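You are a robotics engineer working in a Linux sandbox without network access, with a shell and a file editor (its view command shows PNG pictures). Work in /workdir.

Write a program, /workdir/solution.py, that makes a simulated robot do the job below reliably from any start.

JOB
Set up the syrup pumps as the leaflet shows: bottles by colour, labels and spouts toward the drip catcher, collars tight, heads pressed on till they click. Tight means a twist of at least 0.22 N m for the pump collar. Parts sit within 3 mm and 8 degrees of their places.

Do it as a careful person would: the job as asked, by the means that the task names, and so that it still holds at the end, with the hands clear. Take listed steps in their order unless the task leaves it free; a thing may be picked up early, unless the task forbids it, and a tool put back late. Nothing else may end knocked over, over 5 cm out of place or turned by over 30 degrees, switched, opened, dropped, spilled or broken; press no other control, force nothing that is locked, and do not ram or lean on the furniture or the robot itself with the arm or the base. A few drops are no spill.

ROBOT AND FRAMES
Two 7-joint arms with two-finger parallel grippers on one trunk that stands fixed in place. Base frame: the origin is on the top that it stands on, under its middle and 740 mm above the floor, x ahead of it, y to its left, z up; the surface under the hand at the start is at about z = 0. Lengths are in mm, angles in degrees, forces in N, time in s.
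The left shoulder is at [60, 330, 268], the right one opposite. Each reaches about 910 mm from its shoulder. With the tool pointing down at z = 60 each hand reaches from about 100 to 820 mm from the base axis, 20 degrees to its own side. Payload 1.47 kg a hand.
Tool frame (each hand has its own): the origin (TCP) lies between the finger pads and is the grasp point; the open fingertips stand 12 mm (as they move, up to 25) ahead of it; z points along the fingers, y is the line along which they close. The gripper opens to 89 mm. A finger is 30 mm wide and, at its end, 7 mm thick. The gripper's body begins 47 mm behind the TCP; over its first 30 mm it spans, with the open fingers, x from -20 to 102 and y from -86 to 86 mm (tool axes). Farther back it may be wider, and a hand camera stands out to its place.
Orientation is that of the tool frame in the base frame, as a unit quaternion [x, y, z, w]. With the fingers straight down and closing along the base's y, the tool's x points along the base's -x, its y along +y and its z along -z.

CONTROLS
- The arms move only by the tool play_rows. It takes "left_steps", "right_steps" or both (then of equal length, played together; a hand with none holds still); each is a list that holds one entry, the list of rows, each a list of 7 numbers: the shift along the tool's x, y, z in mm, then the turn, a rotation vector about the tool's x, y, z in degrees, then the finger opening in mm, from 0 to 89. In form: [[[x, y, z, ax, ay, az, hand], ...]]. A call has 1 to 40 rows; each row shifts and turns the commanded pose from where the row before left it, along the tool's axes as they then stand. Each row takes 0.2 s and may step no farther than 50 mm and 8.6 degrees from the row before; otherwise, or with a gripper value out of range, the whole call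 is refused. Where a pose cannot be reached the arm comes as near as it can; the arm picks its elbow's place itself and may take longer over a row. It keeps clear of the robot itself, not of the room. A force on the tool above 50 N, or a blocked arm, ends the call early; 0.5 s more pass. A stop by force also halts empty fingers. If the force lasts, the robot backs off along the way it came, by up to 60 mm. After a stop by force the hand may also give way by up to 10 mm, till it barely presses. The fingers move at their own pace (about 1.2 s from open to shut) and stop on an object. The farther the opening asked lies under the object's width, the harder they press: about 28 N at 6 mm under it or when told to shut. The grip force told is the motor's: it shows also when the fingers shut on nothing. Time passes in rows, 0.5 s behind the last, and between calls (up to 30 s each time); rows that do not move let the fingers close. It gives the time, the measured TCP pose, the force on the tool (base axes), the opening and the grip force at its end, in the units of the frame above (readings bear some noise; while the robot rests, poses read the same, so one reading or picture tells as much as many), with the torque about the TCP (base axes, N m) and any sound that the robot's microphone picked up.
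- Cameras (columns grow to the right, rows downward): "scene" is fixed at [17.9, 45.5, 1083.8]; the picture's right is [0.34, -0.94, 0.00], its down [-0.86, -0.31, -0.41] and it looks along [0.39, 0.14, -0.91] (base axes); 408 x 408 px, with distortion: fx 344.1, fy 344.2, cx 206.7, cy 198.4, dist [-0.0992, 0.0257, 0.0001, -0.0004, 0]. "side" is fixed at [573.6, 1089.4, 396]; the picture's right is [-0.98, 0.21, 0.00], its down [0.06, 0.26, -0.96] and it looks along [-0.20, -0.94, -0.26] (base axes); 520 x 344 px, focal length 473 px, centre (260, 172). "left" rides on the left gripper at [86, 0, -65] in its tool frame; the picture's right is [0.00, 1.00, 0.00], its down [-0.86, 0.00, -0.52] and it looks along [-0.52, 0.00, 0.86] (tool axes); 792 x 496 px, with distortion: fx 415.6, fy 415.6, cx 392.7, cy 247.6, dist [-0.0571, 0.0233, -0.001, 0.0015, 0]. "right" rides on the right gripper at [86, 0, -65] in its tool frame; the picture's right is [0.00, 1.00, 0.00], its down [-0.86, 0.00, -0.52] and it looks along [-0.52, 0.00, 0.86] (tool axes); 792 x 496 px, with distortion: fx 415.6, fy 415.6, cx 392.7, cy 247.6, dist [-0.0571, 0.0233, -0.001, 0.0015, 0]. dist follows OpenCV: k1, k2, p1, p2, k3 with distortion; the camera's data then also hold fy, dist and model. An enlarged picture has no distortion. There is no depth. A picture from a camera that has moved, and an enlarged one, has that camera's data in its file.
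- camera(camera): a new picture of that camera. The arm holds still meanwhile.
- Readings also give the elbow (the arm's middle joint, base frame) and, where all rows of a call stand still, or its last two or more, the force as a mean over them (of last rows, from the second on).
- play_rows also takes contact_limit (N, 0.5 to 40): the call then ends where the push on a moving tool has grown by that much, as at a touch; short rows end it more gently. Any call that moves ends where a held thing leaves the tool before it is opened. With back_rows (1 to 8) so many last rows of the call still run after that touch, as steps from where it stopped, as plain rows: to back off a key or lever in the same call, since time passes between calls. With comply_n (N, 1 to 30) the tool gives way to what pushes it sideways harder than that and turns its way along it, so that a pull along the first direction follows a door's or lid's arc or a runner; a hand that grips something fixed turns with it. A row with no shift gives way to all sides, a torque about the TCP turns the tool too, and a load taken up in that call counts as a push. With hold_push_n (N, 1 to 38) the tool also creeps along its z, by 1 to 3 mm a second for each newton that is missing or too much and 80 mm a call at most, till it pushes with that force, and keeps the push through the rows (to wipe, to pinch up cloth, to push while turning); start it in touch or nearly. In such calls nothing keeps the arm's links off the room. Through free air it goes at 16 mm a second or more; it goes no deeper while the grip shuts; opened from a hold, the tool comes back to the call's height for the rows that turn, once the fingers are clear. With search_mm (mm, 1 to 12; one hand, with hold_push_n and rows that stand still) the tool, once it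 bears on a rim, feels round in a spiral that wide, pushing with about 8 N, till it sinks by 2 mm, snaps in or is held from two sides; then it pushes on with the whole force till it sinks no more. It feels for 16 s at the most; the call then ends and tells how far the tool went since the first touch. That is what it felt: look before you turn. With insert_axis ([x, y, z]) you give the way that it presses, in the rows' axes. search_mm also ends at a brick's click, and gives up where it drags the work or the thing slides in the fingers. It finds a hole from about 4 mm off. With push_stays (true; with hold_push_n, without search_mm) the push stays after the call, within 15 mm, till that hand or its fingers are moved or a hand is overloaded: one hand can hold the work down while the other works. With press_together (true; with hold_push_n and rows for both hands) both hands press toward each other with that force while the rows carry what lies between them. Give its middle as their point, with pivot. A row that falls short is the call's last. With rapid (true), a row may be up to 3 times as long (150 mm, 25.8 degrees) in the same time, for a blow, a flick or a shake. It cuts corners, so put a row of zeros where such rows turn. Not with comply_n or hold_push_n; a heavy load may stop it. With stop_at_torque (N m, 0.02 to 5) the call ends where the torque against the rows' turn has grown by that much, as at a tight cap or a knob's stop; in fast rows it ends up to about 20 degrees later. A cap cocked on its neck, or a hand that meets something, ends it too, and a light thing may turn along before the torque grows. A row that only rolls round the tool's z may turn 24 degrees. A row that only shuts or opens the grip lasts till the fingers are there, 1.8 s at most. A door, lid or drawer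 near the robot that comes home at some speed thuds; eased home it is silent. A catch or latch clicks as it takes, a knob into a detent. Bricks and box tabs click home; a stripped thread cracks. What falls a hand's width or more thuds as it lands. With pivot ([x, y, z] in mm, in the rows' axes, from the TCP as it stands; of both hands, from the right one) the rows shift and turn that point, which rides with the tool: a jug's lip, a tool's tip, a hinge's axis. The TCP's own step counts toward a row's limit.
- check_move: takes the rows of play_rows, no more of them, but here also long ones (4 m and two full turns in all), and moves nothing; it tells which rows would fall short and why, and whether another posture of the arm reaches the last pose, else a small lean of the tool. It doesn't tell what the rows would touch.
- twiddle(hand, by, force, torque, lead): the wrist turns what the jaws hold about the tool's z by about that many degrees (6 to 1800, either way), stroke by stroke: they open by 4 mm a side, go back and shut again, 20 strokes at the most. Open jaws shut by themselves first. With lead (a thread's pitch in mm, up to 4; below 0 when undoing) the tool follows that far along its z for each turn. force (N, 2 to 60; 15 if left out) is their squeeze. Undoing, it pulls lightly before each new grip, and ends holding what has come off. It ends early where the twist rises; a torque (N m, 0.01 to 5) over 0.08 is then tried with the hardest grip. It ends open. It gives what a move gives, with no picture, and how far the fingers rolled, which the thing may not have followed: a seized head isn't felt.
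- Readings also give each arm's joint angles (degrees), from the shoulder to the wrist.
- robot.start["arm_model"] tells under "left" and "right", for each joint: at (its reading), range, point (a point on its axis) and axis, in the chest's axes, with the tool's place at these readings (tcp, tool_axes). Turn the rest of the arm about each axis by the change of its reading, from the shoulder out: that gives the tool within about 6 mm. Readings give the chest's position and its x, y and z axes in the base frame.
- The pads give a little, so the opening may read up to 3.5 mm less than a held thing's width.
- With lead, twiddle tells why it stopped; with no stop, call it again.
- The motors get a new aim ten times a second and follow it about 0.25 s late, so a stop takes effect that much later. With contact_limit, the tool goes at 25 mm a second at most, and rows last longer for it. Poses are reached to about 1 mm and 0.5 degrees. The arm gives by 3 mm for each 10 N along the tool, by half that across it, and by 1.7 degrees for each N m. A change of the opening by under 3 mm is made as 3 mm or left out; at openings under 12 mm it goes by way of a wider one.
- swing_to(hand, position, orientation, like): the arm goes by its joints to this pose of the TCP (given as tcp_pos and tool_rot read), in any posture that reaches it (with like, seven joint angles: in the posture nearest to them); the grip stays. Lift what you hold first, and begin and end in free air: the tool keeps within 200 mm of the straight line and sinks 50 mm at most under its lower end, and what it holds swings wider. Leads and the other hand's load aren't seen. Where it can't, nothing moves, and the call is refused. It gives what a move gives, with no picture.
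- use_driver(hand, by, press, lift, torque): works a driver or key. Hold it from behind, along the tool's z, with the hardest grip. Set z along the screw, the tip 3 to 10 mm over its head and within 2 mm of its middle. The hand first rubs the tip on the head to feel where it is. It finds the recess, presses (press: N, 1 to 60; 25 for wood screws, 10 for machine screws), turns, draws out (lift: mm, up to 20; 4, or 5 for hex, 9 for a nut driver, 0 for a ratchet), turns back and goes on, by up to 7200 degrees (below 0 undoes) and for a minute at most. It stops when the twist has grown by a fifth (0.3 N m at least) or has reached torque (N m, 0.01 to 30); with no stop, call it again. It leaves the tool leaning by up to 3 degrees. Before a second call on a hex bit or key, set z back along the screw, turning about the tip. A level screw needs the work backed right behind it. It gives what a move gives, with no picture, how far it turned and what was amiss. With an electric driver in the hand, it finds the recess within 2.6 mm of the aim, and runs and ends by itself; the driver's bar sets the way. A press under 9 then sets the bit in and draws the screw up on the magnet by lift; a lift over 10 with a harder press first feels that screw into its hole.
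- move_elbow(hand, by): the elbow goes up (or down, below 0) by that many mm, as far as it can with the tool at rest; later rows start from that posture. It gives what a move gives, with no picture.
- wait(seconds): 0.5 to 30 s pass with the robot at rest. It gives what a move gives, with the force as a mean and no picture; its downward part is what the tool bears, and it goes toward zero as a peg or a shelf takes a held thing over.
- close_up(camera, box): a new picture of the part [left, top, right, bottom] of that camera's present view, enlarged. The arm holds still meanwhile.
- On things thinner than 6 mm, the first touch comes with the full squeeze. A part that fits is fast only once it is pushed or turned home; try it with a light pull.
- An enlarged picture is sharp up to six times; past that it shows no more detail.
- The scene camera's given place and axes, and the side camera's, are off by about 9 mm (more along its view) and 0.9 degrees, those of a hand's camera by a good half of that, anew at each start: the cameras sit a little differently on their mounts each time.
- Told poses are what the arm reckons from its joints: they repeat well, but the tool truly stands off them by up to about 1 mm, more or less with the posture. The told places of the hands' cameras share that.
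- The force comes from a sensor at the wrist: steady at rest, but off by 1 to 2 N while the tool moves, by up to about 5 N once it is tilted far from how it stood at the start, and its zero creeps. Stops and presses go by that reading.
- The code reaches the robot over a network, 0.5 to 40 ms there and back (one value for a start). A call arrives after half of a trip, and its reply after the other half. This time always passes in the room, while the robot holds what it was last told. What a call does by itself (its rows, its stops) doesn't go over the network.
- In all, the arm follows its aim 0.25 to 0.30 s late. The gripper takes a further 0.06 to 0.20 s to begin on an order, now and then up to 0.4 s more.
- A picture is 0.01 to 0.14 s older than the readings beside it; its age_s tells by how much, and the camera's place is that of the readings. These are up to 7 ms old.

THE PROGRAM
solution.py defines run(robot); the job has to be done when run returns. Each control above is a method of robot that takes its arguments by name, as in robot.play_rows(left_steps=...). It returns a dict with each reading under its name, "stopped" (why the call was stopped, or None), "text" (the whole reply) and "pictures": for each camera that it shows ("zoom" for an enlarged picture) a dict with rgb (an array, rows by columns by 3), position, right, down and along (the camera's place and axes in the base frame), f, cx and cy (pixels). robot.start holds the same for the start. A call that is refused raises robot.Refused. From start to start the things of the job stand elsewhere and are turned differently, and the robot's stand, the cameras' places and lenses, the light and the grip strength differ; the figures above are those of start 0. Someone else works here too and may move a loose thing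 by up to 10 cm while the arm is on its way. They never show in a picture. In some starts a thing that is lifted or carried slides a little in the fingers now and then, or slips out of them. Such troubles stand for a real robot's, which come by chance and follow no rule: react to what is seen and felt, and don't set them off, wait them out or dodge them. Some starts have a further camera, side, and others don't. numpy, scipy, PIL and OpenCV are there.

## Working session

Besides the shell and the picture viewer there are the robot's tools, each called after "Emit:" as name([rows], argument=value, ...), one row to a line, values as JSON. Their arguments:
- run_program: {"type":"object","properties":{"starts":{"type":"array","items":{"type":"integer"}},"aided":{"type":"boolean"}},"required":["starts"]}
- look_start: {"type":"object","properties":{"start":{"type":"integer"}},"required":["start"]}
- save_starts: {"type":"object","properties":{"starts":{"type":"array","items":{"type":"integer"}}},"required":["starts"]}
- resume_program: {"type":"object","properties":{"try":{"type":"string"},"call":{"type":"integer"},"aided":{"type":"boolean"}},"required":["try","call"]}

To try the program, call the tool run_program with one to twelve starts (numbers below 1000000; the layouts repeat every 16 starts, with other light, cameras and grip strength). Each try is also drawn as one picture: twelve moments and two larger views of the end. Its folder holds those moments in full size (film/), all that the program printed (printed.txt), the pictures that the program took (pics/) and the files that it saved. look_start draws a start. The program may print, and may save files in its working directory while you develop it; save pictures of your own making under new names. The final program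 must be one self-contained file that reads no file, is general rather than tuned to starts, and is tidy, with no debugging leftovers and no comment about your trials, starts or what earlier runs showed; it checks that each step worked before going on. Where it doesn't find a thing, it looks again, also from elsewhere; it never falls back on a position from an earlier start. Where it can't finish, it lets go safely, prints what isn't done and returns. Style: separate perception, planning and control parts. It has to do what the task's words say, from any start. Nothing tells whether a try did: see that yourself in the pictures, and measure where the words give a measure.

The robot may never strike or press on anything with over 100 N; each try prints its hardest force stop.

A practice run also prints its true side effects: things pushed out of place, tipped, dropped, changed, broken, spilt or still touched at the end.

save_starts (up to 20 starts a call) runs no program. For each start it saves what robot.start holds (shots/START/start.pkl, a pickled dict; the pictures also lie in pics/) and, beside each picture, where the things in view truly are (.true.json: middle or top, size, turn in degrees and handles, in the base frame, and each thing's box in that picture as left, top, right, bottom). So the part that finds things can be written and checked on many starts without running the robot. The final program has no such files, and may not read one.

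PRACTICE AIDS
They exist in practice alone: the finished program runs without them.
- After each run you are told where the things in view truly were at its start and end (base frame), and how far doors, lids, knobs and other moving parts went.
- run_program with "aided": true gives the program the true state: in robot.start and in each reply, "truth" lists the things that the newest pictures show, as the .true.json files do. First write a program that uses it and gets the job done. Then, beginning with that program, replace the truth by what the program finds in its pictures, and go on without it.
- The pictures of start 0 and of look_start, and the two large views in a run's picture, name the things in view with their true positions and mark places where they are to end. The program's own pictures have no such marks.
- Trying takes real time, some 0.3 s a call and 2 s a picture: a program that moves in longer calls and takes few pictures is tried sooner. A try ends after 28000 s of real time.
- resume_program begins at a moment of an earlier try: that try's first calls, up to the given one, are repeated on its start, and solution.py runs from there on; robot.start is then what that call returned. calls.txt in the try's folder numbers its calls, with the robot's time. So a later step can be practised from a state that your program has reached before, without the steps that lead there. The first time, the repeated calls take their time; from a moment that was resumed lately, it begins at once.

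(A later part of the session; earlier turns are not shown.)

View /workdir/v/ends_041.png

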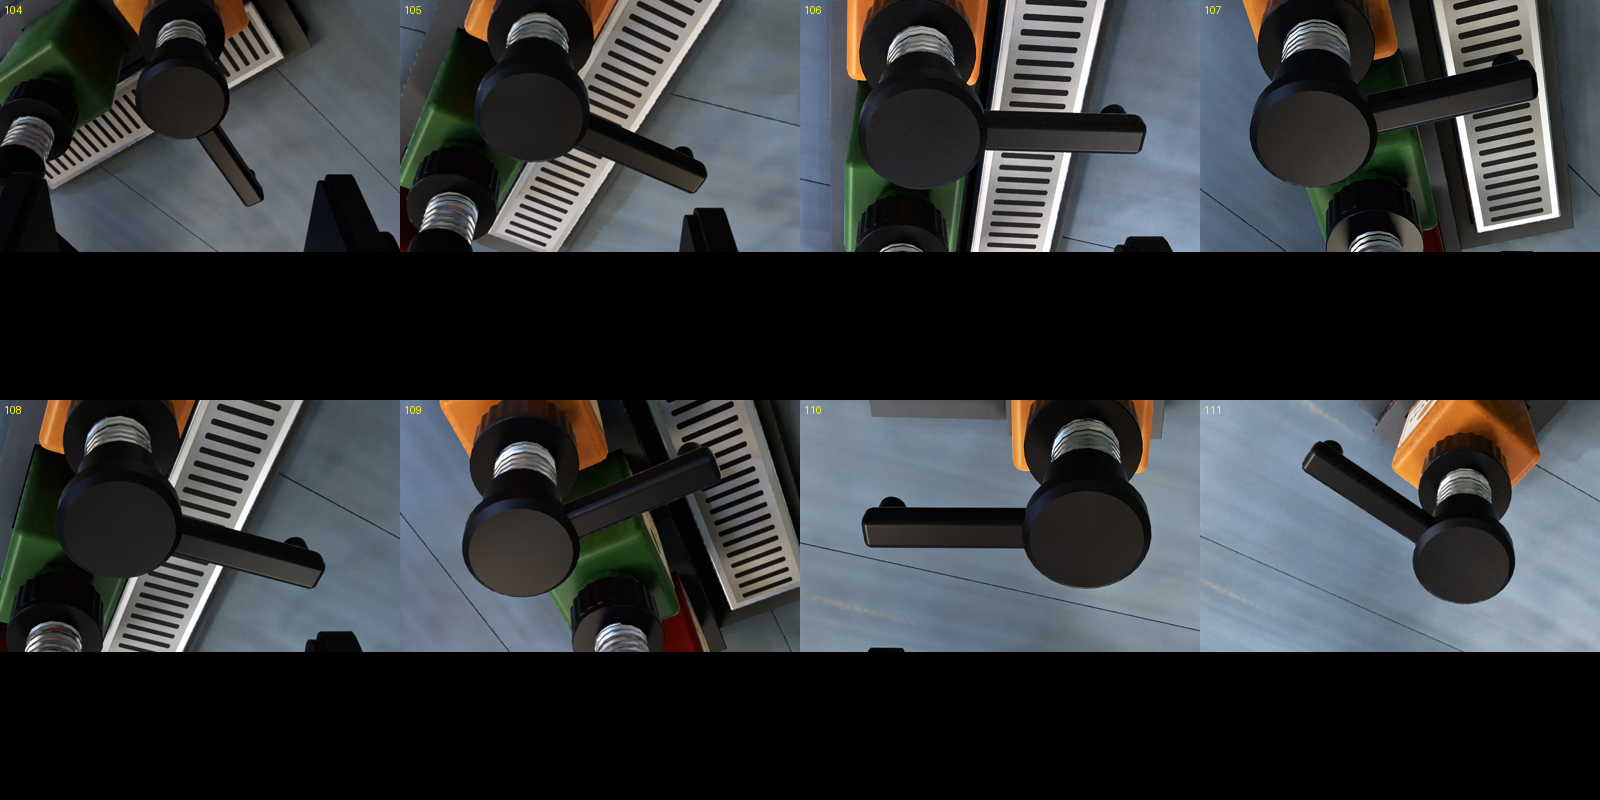

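```bash
cd /workdir; grep -v -E "^[0-9]+ [0-9.]+ s [a-z_]+$" runs/041_start107/calls.txt | cut -c1-200 | head -40; cat src/f_control.py
```

```text
# =============================================================================
# Control: one hand with its camera
# =============================================================================

class Setback(Exception):
    """A step did not come off."""


class Impasse(Setback):
    """There is no way to go about a step."""


class Hand:
    """Moves one arm. Rows add to the commanded pose, so that pose is kept here as the aim."""

    def __init__(self, robot, side):
        self.robot, self.side, self.mount = robot, side, Mount()
        self._read(robot.start)
        self.aim, self.asked = self.pose, float(np.clip(self.opening, 0, 89))
        self.trail = collections.deque(maxlen=200)      # the poses it last went through
        picture = robot.start["pictures"][side]
        self.camera, self.lens = inverse(self.pose) @ camera_pose(picture), picture

    def _reading(self, name):
        return np.array(self.reply[f"{self.side}_{name}"], float)

    def _read(self, reply):
        self.reply, self.pose = reply, np.eye(4)
        self.pose[:3, :3] = Rotation.from_quat(self._reading("tool_rot")).as_matrix()
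        self.pose[:3, 3] = self._reading("tcp_pos")

    def _order(self, control, **arguments):
        try:
            self._read(control(**arguments))
        except self.robot.Refused as refusal:
            raise Setback(f"the {self.side} arm refused an order") from refusal

    @property
    def opening(self):
        return float(self._reading("opening"))

    @property
    def force(self):
        return self._reading("ft_force")

    def _rows(self, poses, start):
        return [[*map(float, untwist(inverse(first) @ second)), self.asked]
                for first, second in itertools.pairwise([start, *poses])]

    def _play(self, rows, **options):
        self._order(self.robot.play_rows, **{f"{self.side}_steps": [rows]}, **options)
        LOG(self, rows, options)
        return self.reply["stopped"]

    @property
    def fell_short(self):
        return any("out of reach" in key for key in self.reply)

    @property
    def heard(self):
        return str(self.reply.get("heard") or "")

    @property
    def grips(self):
        return self._reading("gripper_force") > 4 and self.opening > 3

    @property
    def contorted(self):
        """Whether the arm has drifted far from the plain posture in which the plans take it to be."""
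        joints = self._reading("joint angles")
        return abs(joints[2]) > 50 or abs(180 + joints[6] * SENSES[self.side] - roll_of(self.side, self.pose)) > 60

    def can_follow(self, *legs):
        """Asks the robot whether the arm gets through these lists of poses, one after the other."""
        for stride in itertools.count(1):
            poses = [pose for leg in legs for pose in leg[(len(leg) - 1) % stride::stride]]
            if len(poses) <= 40:
                break
        try:
            reply = self.robot.check_move(**{f"{self.side}_steps": [self._rows(poses, self.aim)]})
        except self.robot.Refused as refusal:
            NOTE("check refused", refusal)
            return False
        CHECKED(self, reply, poses)
        return "every row is in reach" in reply["text"]

    def follow(self, poses, **options):
        """Goes through the poses, one to a row, and rests. Returns why it was stopped, or None."""
        poses = list(poses) + ([] if options else [poses[-1]])
        for first in range(0, len(poses), 40):
            part = poses[first:first + 40]
            stopped = self._play(self._rows(part, self.aim), **options)
            self.trail += part[:np.argmin([length(untwist(inverse(self.pose) @ pose)) for pose in part]) + 1]
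            if stopped or self.fell_short or "hold_push_n" in options:
                self.aim = self.pose
                return stopped or ("out of reach" if self.fell_short else None)
            self.aim = part[-1]
        if not options and length(self.force) < 8:
            self.aim = self.aim @ twist(*0.3 * untwist(inverse(self.aim) @ self.pose))
        return None

    def go(self, poses):
        """Goes through the poses in free air."""
        if stopped := self.follow(poses):
            raise Setback(f"the {self.side} arm was stopped ({stopped.split(';')[0]})")

    def move(self, goal, pace=ROW_SHIFT):
        self.go(line(self.aim, goal, pace))

    def rise(self, z, pace=15.0):
        """Goes straight up toward the height, as far as the arm gets."""
        if (by := highest(self.side, self.aim, z) - self.aim[2, 3]) > 1:
            self.follow(line(self.aim, raised(self.aim, by), pace))

    def retrace(self, z):
        """Goes back along the way it came till it is at this height, and well within the arm's reach."""
        way = [self.aim]
        while self.trail and (way[-1][2, 3] < z or not in_reach(self.side, way[-1], 0.0)):
            way += line(way[-1], self.trail.pop(), 20.0)
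        if len(way) > 1:
            self.go(way[1:])

    def feel(self, goal, limit, pace=4.0):
        """Goes straight toward the goal till the push has grown by the limit; tells whether it did."""
        stopped = self.follow(line(self.aim, goal, pace), contact_limit=limit)
        if stopped and "force" not in stopped:
            raise Setback(f"the {self.side} arm was stopped ({stopped.split(';')[0]})")
        return bool(stopped)

    def press(self, force, rows, shift=(0.0, 0.0), **options):
        """Pushes straight down with the force, and meanwhile shifts by so much in the level."""
        poses = [twist(*np.multiply(shift, min(1.0, (row + 1) / max(rows - 2, 1)))) @ self.aim for row in range(rows)]
        self.follow(poses, hold_push_n=force, insert_axis=(-UP @ self.aim[:3, :3]).tolist(), **options)

    def screw(self, by, torque, lead):
        """Turns what lies between the fingers, stroke by stroke. Returns how far, and why it stopped."""
        self._order(self.robot.twiddle, hand=self.side, by=by, force=15, torque=torque, lead=lead)
        LOG(self, [], {})
        self.aim, self.asked = self.pose, self.opening
        return abs(self.reply.get("fingers rolled", 0.0)), self.reply["stopped"] or ""

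    def swing(self, goal):
        """Goes by the joints to the goal, into a plain posture with the elbow up."""
        first = -heading(wrist_of(self.side, goal)) * SENSES[self.side]
        last = (roll_of(self.side, goal) - 180) * SENSES[self.side]
        self._order(self.robot.swing_to, hand=self.side, position=goal[:3, 3].tolist(),
                    orientation=Rotation.from_matrix(goal[:3, :3]).as_quat().tolist(),
                    like=[first, 0.0, 0.0, 100.0, 0.0, 90.0, last])
        LOG(self, [], {"swing": 1})
        self.trail.clear()
        self.aim = self.pose

    def set_fingers(self, opening):
        self.asked = float(np.clip(opening, 0, 89))
        self._play([[0.0] * 6 + [self.asked]])

    def view_from(self, tool):
        """What the camera would take in with the tool at this pose; the picture itself is not new."""
        view = View(self.lens, self.mount, [Thing("fingers", Shape(finger_solids(self.opening)), tool)])
        view.told = tool @ self.camera
        return view

    def fingers_in(self, views):
        """The mean of whole views, posed in the tool's frame: the fingers stand out in it, and all else fades."""
        mean = sum(view.rgb.astype(np.float32) for view in views) / len(views)
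        view = View({**self.lens, "rgb": mean.round().astype(np.uint8)}, self.mount)
        view.told = self.camera
        return view

    def look(self, points=None, margin=12.0):
        """A new picture, enlarged around the points if they are given."""
        size = np.array(self.lens["rgb"].shape[1::-1])
        if points is None:
            picture = self.robot.camera(camera=self.side)["pictures"][self.side]
        else:
            view = self.view_from(self.pose)
            pixels = view.project(points)
            spare = margin * view.focal[0] / length(view.eye - points, axis=1).min()
            low, high = np.clip(pixels.min(0) - spare, 0, size - 40), np.clip(pixels.max(0) + spare, 40, size)
            low, high = np.minimum(low, high - 40), np.maximum(high, low + 40)
            picture = self.robot.close_up(camera=self.side, box=[*map(int, low), *map(int, high)])["pictures"]["zoom"]
        KEEP(self, picture)
        self.pose = camera_pose(picture) @ inverse(self.camera)
        return View(picture, self.mount, self.view_from(self.pose).in_the_way)
```

```bash
cd /workdir; cat src/g_job.py
```

```text
# =============================================================================
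# Control: looking, taking and carrying
# =============================================================================

ABOVE_ALL, PLAINLY_NEW = 350.0, 0.38


class Worker:
    """One arm at work among the things on the bench, while the other stays out of its way."""

    def __init__(self, robot):
        self.hand, self.idle = Hand(robot, "left"), Hand(robot, "right")
        self.bench = Bench()
        self.plan = None        # the one that is being carried out
        self.load = None        # the part in the fingers, posed in the tool's frame

    @property
    def carried(self):
        return self.load.at(self.hand.pose @ self.load.pose)

    def obstacles(self, *without, side=None):
        return self.bench.things(*without) + robot_in_the_way(side or self.hand.side)

    def try_routes(self, hand, goal):
        """Goes to the goal by a clear route that the arm can follow; tells whether there was one."""
        for poses in itertools.islice(routes(hand.side, hand.aim, goal, hand.asked, self.obstacles(), self.load), 5):
            if hand.can_follow(poses):
                hand.go(poses)
                return True
        NOTE("no route", goal[:3, 3])
        return False

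    def straighten(self):
        """Brings the arm back into its plain posture, in free air."""
        hand = self.hand
        goal = home(hand.side, np.clip(roll_of(hand.side, hand.aim), 60, 300))
        if not self.try_routes(hand, goal):
            hand.rise(goal[2, 3])
        if hand.pose[2, 3] > ABOVE_ALL - 10:
            with contextlib.suppress(Setback):
                hand.swing(goal)

    def reach(self, goal):
        """Goes to the goal, if need be in another posture; tells whether the arm got there."""
        if self.try_routes(self.hand, goal):
            return True
        if not self.hand.contorted:
            return False
        self.straighten()
        return self.try_routes(self.hand, goal)

    def travel(self, goal):
        if not self.reach(goal):
            raise Setback(f"the {self.hand.side} arm has no clear way")

    def park(self):
        self.hand.asked = 20.0
        for goal in PARKING[self.hand.side]:
            self.travel(goal)
        self.hand, self.idle = self.idle, self.hand

    def make_room(self):
        """Lifts both hands above all things, and takes the right arm out of the way."""
        for hand in (self.hand, self.idle):
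            hand.rise(ABOVE_ALL)
        self.hand, self.idle = self.idle, self.hand
        self.park()

    def use(self, side):
        """Makes this arm the one at work."""
        if side != self.hand.side:
            self.travel(home(self.hand.side))
            self.park()
            for goal in [*PARKING[side][-2::-1], home(side)]:
                self.travel(goal)
        if self.hand.contorted:
            self.straighten()

    def look_at(self, points, azimuth, distance, lean=0.0, margin=15.0):
        """Goes to where the camera sees the points, and returns that view; None if it gets to no such place."""
        hand = self.hand
        hand.asked = 89.0
        for tool in itertools.islice(vantages(hand.side, hand.camera, points, azimuth, distance, lean,
                                              self.obstacles()), 3):
            if self.reach(tool):
                return hand.look(points, margin)
        return None

    def calibrate(self, fingers):
        """Looks at the caddy from all sides to learn how the camera sits; returns the views."""
        mount, caddy = self.hand.mount, self.bench.caddy
        inward = heading(SHOULDERS[self.hand.side] - caddy.middle)
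        top = mapped(caddy.pose, lattice((-130, 0, 130), (-72, 0, 72), [CADDY_TOP + 1]))
        views = [self.look_at(top, inward + turn, distance, lean, 30.0) for turn, distance, lean
                 in ((125, 400, 0), (65, 300, -20), (0, 430, 10), (0, 260, 0), (-65, 420, -20), (-125, 300, 0))]
        views, before = [view for view in views if view], mount.error
        match = calibrate(mount, views, caddy, 4.0, self.bench.things(caddy), fingers)
        NOTE("calibrated", mount.error, match, len(views))
        if not match.good(0.72):
            mount.error = before
            raise Setback("the caddy does not show clearly")
        self.bench.move_station(upright(*match.pose[:2, 3], 0, yaw_of(match.pose)))
        return views

    def read_tags(self, views):
        """Which colour goes into which pocket; where the tags do not show, the leaflet's order stands."""
        caddy, others = self.bench.caddy, self.bench.things(self.bench.caddy)
        view = self.look_at(mapped(caddy.pose, np.vstack(TAGS) - (0, 1, 0)), yaw_of(caddy.pose) + 90, 280)
        self.bench.colours = pocket_colours(caddy, [view] if view else views, others) or LEAFLET_COLOURS

    def look_at_side(self, bottle, turn):
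        """A view of the side that faces -y after this turn of the bottle's frame; the view also corrects that frame."""
        side = bottle.pose @ twist(about_z=turn)
        patches = mapped(side, LABEL_PATCHES.reshape(-1, 3) - (0, 1, 0))
        if view := self.look_at(patches, yaw_of(side) + 90, 230, margin=60.0):
            if (match := self.sight(bottle, (4, 4, 0, 0, 0, 3), view)).good():
                bottle.pose = match.pose
        return view

    def read_label(self, bottle, views=()):
        """Looks at the bottle's sides, as far as the camera gets at them, till it is clear which bears the label."""
        if len(bottle.label_turns) > 1:
            narrow_label(bottle, views, self.bench.things(bottle))
        for turn in FACES:
            if turn in bottle.label_turns and len(bottle.label_turns) > 1 and (view := self.look_at_side(bottle, turn)):
                narrow_label(bottle, [view], self.bench.things(bottle))

    def look_round(self, feet, size):
        """Views from three sides, as far as the camera gets there, of where a part of this size may be."""
        spot, extent = self.bench.free_point(feet.mean(0)), max(np.ptp(feet[:, :2], axis=0).max() / 2 + size, 55.0)
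        inward = heading(SHOULDERS["left"] - spot)
        return [view for turn in (-95, 0, 95)
                if (view := self.look_at(spot[None], inward + turn, 230 + size, margin=extent))]

    def examine(self, feet, sure, views):
        """Looks for the missing parts at a place. If the camera can't get near, these views do."""
        bench = self.bench
        if bench.missing():
            close = self.look_round(feet, max(PARTS[name].radius for name in bench.missing()))
            spot = Thing("spot", SPRING, twist(*bench.free_point(feet.mean(0)) - SPRING.middle))
            bench.examine(feet, sure, close if len(close) > 1 else close + best_views(views, spot, bench.things(), 3))

    def find_again(self, part):
        """Looks how a part has come to rest that may have rolled since it was let go."""
        self.use("left")
        feet = feet_around(part.points * (1, 1, 0))
        if views := self.look_round(feet, part.shape.radius):
            match = recognise(part.name, feet, views, self.bench.things(part) + ROBOT)
            NOTE("found again", part, match)
            if not match.good(TELLING[part.name] - LENIENCE):
                raise Setback(f"the {part.name} has rolled away")
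            part.pose = match.pose

    def seek(self, views, near):
        """Looks wherever a missing part may have come to rest, the likely places first."""
        bench = self.bench
        novelties = bench.novelties(views) if bench.missing() else []
        NOTE("novelties", [(feet.mean(0), clearness) for feet, clearness in novelties])
        for feet, clearness in novelties:
            if clearness > PLAINLY_NEW:
                self.examine(feet, not bench.explains(feet), views)
        bench.find_standing(views)
        for feet in bench.hiding_places(near) + [feet for feet, clearness in novelties if clearness <= PLAINLY_NEW]:
            self.examine(feet, False, views)

    def look_over_table(self):
        """Yields ever more views of the table: one round of them, then another from elsewhere."""
        views = []
        self.use("left")
        for poses in SURVEYS:
            self.hand.asked = 89.0
            views += [self.hand.look() for tool in poses if self.reach(tool)]
            if views:
                yield views

    def sort_stock(self, views):
        """Reads the bottles' colours and labels, and notes which parts are in their slots."""
        self.bench.name_bottles(views)
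        for bottle in [part for part in self.bench.loose if part.name == "bottle" and part.standing]:
            self.read_label(bottle, views)
        self.bench.note_seated()

    def first_survey(self):
        """Finds all things, and how the camera sits."""
        for views in self.look_over_table():
            self.bench = bench = Bench()
            if bench.find_caddy(views):
                bench.find_fixtures(views)
                bench.find_standing(views)
                if not bench.missing():
                    break
        if not self.bench.caddy:
            raise Setback("the caddy does not show")
        self.read_tags(views + self.calibrate(self.hand.fingers_in(views)))
        bench.remember(views)
        self.sort_stock(views)

    def survey_again(self, near):
        """Finds what has moved or fallen, beginning near where something went wrong."""
        bench, found = self.bench, False
        for views in self.look_over_table():
            if found := bench.find_station(views):
                bench.check_loose(views)
                bench.find_fixtures(views)
                self.seek(views, near)
                if not bench.missing():
                    break
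        if not found:
            raise Setback("the caddy does not show")
        bench.doubt([])
        self.sort_stock(views)

    def sight(self, thing, spread, view=None, within=()):
        """The thing's match from where the hand is, near its expected pose. Within are the things that make it up."""
        view = view or self.hand.look(thing.points, 6 + max(spread[:3]))
        others = self.bench.things(thing, *within) + ([self.carried] if self.load else [])
        match = locate(thing, [view], spread, others)
        if thing.name == "head":
            match = with_spout(match, [view], others)
        NOTE("sight", thing.name, match, untwist(inverse(thing.pose) @ match.pose))
        return match

    def has_hold(self):
        return self.hand.grips and abs(self.hand.opening - self.plan.hold.width) < 4

    def check_load(self, view=None):
        """Makes sure that the part is still in the fingers, and finds how it sits there."""
        hand, name = self.hand, self.load.name
        if not self.has_hold():
            raise Setback(f"the {name} is not in the fingers")
        if not hand.mount.known:
            return
        view = view or hand.look(self.carried.points, 10)
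        pinch = hand.pose @ twist(z=fingertips_ahead(hand.opening) - 6)
        match = fit(self.carried, [view], (2, 0, 0, 0, 0, 0), (0, 0.5, 0.3, 0.3, 0.7, 0.3), axes=pinch)
        NOTE("in hand", name, match, untwist(inverse(pinch) @ match.pose @ inverse(self.carried.pose) @ pinch), TRUE(name, self.carried.middle))
        for sunk in (3, 13, 23):
            if match.good(0.9 if sunk < 10 else 0.7):
                break
            slid = fit(self.carried.at(raised(self.carried.pose, -sunk)), [view], (4, 0, 6, 0, 6, 0),
                       (0, 0.5, 0, 0.5, 0, 0.5), axes=pinch)
            NOTE("slid" if slid.share > match.share + 0.1 else "no slide", name, slid, untwist(inverse(pinch) @ slid.pose @ inverse(self.carried.pose) @ pinch))
            match = slid if slid.share > match.share + 0.1 else match
        if not match.good(0.65 if name == "catcher" else 0.35, 10):
            raise Setback(f"the {name} does not sit in the fingers as it should")
        self.load.pose = inverse(hand.pose) @ match.pose

    def approach(self, plan):
        """Goes to the plan's part and looks where exactly it is. Tells whether the plan still fits it."""
        self.plan, part, hold = plan, plan.part, plan.hold
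        self.hand.asked = hold.width + hold.spare
        self.travel(backed_off(part, plan.grasp, APPROACH))
        if not self.hand.mount.known:
            return True
        view = self.hand.look(part.points, 10)
        match = self.sight(part, (4.2, 4.2, 0, 0, 0, 0 if part.standing and hold.alike == ANY_TURN else 4), view)
        if not match.good(0.5):
            raise Setback(f"the {part.name} is not where it was")
        planned, part.pose = part.pose, match.pose
        if part.name == "collar" and overturned(part, view, self.bench.things(part)):
            part.pose = part.pose @ END_OVER_END
        return angle_between(planned, part.pose) < 12

    def take(self):
        """Grips the plan's part and lifts it."""
        hand, plan, part, hold = self.hand, self.plan, self.plan.part, self.plan.hold
        hand.move(backed_off(part, plan.grasp, 55))
        if hand.feel(plan.grasp, 6) and length(hand.pose[:3, 3] - plan.grasp[:3, 3]) > 2.5:
            raise Setback(f"the fingers met something beside the {part.name}")
        hand.set_fingers(hold.width - hold.squeeze)
        if not self.has_hold():
            hand.set_fingers(hold.width + hold.spare)
            raise Setback(f"the fingers did not close on the {part.name}")
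        self.load = part.at(inverse(hand.pose) @ part.pose)
        self.load.pose[1, 3] -= mapped(self.load.pose, UP * hold.height)[1]
        self.bench.loose.remove(part)
        hand.move(drawn_out(part, hold, hand.aim), 15)
        self.check_load()

    def holding_at(self, pose):
        """The tool's pose that brings the load to this pose."""
        return pose @ inverse(self.load.pose)

    def let_go(self, place):
        """Opens the fingers a little and draws the hand back. Returns the part, now loose at the place."""
        hand, part = self.hand, self.load.at(place)
        hand.set_fingers(self.plan.hold.width + (5 if part.name == "catcher" else 10))
        self.load = None
        self.bench.loose.append(part)
        hand.move(backed_off(part, hand.aim, RETREAT), 12)
        return part

    def set_down(self, place):
        """Lowers the load toward the place till it touches, and leaves it there. Returns the part."""
        if not self.hand.feel(self.holding_at(raised(place, 6)), 4):
            self.hand.feel(self.holding_at(raised(place, -4)), 4)
        return self.let_go(place)

    def put_back(self):
        plan = self.plan
        if apart(self.carried.pose, plan.place) < 20:
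            self.hand.rise(plan.release[2, 3] + plan.hold.hover)
        self.travel(drawn_out(plan.part, plan.hold, self.holding_at(plan.part.pose)))
        self.set_down(plan.part.pose)

    def put_down_here(self):
        self.set_down(raised(self.carried.pose, -lowest(self.carried)))

    def back_off(self):
        """After a setback: gets rid of what the hand still holds, and lifts it clear."""
        for way_out in (self.put_back, self.put_down_here):
            with contextlib.suppress(Setback):
                if self.load and self.hand.grips:
                    way_out()
        self.load = None
        self.bench.forget_near(self.hand.pose)
        with contextlib.suppress(Setback):
            self.hand.rise(max(self.hand.aim[2, 3] + 130, 260))
            self.hand.retrace(200.0)
```

```bash
cd /workdir; sed -n 1,99p src/z_debug.py | cut -c1-220; grep -h -o "stopped[^;]\{0,110\}" runs/03[49]_*/log.txt runs/040_*/log.txt | sed 's/[0-9]\+\(\.[0-9]*\)\?/N/g' | sort | uniq -c | sort -rn | head -12
```

```text
import pickle, time, traceback, copy
np.set_printoptions(precision=2, suppress=True, linewidth=200)
_log = open('log.txt', 'w', buffering=1)
def SAY(*a): print(*a, file=_log)
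class Counting:
    "numbers the calls as calls.txt does"
    def __init__(s, robot, n=0): s._r, s.n, s.truth = robot, n, {}
    def __getattr__(s, name):
        a = getattr(s._r, name)
        if name in ('start', 'Refused'): return a
        def call(**kw):
            s.n += 1
            r = a(**kw); s.last = r
            return r
        return call
def LOG(hand, rows, options):
    r = hand.reply
    extra = {k: v for k, v in r.items() if not k.startswith(('left_', 'right_', 'chest', 'text', 'pictures', 'truth', 'time_s', 'left joints', 'right joints', 'stopped in', 'stops so')) and v is not None}
    if 'stopped' in extra: extra['stopped'] = extra['stopped'].split('; the commanded')[0].replace('the force on the tool ', '').replace('stopped in ', '').replace(' (left hand)', '').replace('changed by as much as was a
    SAY(f" #{hand.robot.n} {r['time_s']:.0f}s {hand.side[0]} {len(rows)}r {options or ''} at {hand.pose[:3,3]} F{hand.force} T{hand._reading('ft_torque')} op {hand.opening}/{r[hand.side+'_gripper_force']} J{[round(a) for
def CHECKED(hand, reply, poses):
    if 'every row is in reach' not in reply['text']:
        import re; m = re.search(r'row (\d+)', reply['text'])
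        NOTE('cannot', len(poses), poses[min(int(m[1]), len(poses)) - 1][:3, 3].round() if m else '', reply['text'][:400].replace('\n', ' '))
def KEEP(hand, picture):
    tool = camera_pose(picture) @ inverse(hand.camera)
    p = {k: v for k, v in picture.items() if k != 'rgb'}
    p.update(truth=hand.robot.last.get('truth'), reading=hand.pose, load=_JOB[0].load and (_JOB[0].load.name, _JOB[0].load.pose.copy()))
    p.update(png=cv2.imencode('.png', picture['rgb'])[1], hand=hand.side, tool=tool, mount=hand.mount.error.copy(), opening=hand.opening)
    pickle.dump(p, open(f'v{hand.robot.n:03d}.pkl', 'wb'))
def _txt(a):
    if isinstance(a, Match): return f'[{a.pose[:3,3]} yaw {yaw_of(a.pose):.2f} tilt {tilt_of(a.pose):.1f} share {a.share:.2f} n {a.count}]'
    if isinstance(a, Thing): return f'<{a.name}{a.colour} {a.pose[:3,3].round(0)} {yaw_of(a.pose):.0f}' + ('>' if a.standing else f' tilt {tilt_of(a.pose):.0f} ax {heading(a.pose[:3,2]):.0f}>')
    if isinstance(a, float): return f'{a:.2f}'
    if isinstance(a, (list, tuple)): return '(' + ' '.join(map(_txt, a)) + ')'
    return str(a)
_ROBOT, _JOB = [None], [None]
def NOTE(*a): SAY(f'  v{_ROBOT[0].n}', *map(_txt, a))
def TRUE(name, near=None):
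    T = [(t['centre'], t['yaw'], t['tilt'], t['foot_top_z']) for t in _ROBOT[0].last.get('truth', []) if name in t['name']]
    return T if near is None else sorted(T, key=lambda t: length(np.array(t[0][:2]) - near[:2]))[:1]
SHAPES = dict(caddy=CADDY, catcher=CATCHER, bottle=BOTTLE, body=BODY, collar=COLLAR, spring=SPRING, head=HEAD, rack=RACK, wall=WALL, leaflet=LEAFLET, jar=JAR)
KEEP_VIEWS = False
_HOLDS = [*HOLDS.values(), *FALLEN_HOLDS.values(), *sum(SHIFTING_HOLDS.values(), [])]
def _plain(o, memo):
    if isinstance(o, Shape):
        for k, v in SHAPES.items():
            if o is v: return ('@shape', k)
        o.__dict__.pop('skin', None)
    if isinstance(o, Counting): return ('@robot',)
    if isinstance(o, Hold): return ('@hold', _HOLDS.index(o))
    if isinstance(o, View): return ('@view', {**_plain(o.__dict__, memo), 'tones': 0, 'jpg': cv2.imencode('.jpg', o.rgb, [1, 97])[1] if KEEP_VIEWS else None})
    if isinstance(o, collections.deque): return ('@deque',)
    if isinstance(o, (list, tuple)): return type(o)(_plain(x, memo) for x in o)
    if isinstance(o, dict): return {k: _plain(v, memo) for k, v in o.items() if k not in ('pictures', 'truth', 'text', 'rgb')}
    if globals().get(type(o).__name__) is type(o) and hasattr(o, '__dict__'):
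        if id(o) in memo: return ('@ref', id(o))
        memo.add(id(o)); return ('@obj', type(o).__name__, _plain(o.__dict__, memo), id(o))
    return o
def _rich(o, memo):
    tag = o[0] if isinstance(o, tuple) and len(o) and isinstance(o[0], str) else ''
    if tag == '@shape': return SHAPES[o[1]]
    if tag == '@robot': return _ROBOT[0]
    if tag == '@hold': return _HOLDS[o[1]]
    if tag == '@view':
        x = object.__new__(View); x.__dict__.update(_rich(o[1], memo)); del x.__dict__['tones']
        x.rgb = np.zeros((496, 792, 3), np.uint8) if x.jpg is None else cv2.imdecode(x.jpg, 1); return x
    if tag == '@deque': return collections.deque(maxlen=200)
    if tag == '@ref': return memo[o[1]]
    if tag == '@obj':
        x = memo[o[3]] = object.__new__(globals()[o[1]]); x.__dict__.update(_rich(o[2], memo)); return x
    if isinstance(o, (list, tuple)): return type(o)(_rich(x, memo) for x in o)
    if isinstance(o, dict): return {k: _rich(v, memo) for k, v in o.items()}
    return o
def CHECKPOINT(job, *extra):
    n = _ROBOT[0].n
    pickle.dump(_plain(dict(n=n, job=job, extra=extra), set()), open(f'state{n:03d}.pkl', 'wb'))
    SAY('  == checkpoint', n)
def begin(robot):
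    _ROBOT[0] = robot = Counting(robot); robot.last = robot.start
    if STATE is None: return Job(robot), None
    st = _rich(pickle.loads(STATE), {}); robot.n = st['n']; job = st['job']
    for h in (job.hand, job.idle): h.lens['rgb'] = np.zeros((496, 792, 3), np.uint8)
    for k, v in Job(robot).__dict__.items() if 'left' in robot.start.get('pictures', {}) and 'right' in robot.start.get('pictures', {}) else (): job.__dict__.setdefault(k, v)
    return job, st['extra']
def script(job, extra):
    if extra is None: job.make_room()
    job.work(extra is not None)
    job.travel(home(job.hand.side))
def run(robot):
    job, extra = begin(robot); _JOB[0] = job
    try:
        script(job, extra)
        NOTE('END', job.steps_left()[:2], len(job.steps_left()))
    except Exception:
        SAY(traceback.format_exc()); raise
def HELD(plan): return f't{azimuth_and_lean(plan.held)[0]:.0f} l{slant_of(plan.held):.0f} {plan.held[:3,3].round()}' + ('' if plan.part.standing else f' pick s{slant_of(plan.grasp):.0f} r{roll_of(plan.side, plan.grasp):.
    442 stopped': 'row N: touch'}
    110 stopped': 'the twist at the wrist rose to the torque asked for', 'fingers rolled': N, 'strokes': N}
     45 stopped': 'row N: it sank and bears again, or is held from two sides', 'the left tool went since the first touch': [
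     18 stopped': 'row N: touch', 'hardest press of base, trunk or arm so far': 'N N'}
     11 stopped': 'row N: the held thing left the tool'}
     11 stopped (stopped in row N (left hand): the held thing left the tool)
      4 stopped': 'the twist at the wrist rose to the torque asked for', 'hardest press of base, trunk or arm so far': 'N N'
      3 stopped': 'row N: passed its limit at N N (the readings are from after the stop)', 'heard': 'snap'}
      2 stopped': 'row N: the held thing left the tool', 'heard': 'thud'}
      2 stopped': 'row N: it sank and bears again, or is held from two sides', 'the left tool went since the first touch': [-
      1 stopped': 'row N: the held thing left the tool', 'left hand out of reach, approached as far as the arm can': 'row N
      1 stopped': 'row N: the arm was blocked (forearm on something outside)', 'the left forearm leant on something, up to N
```

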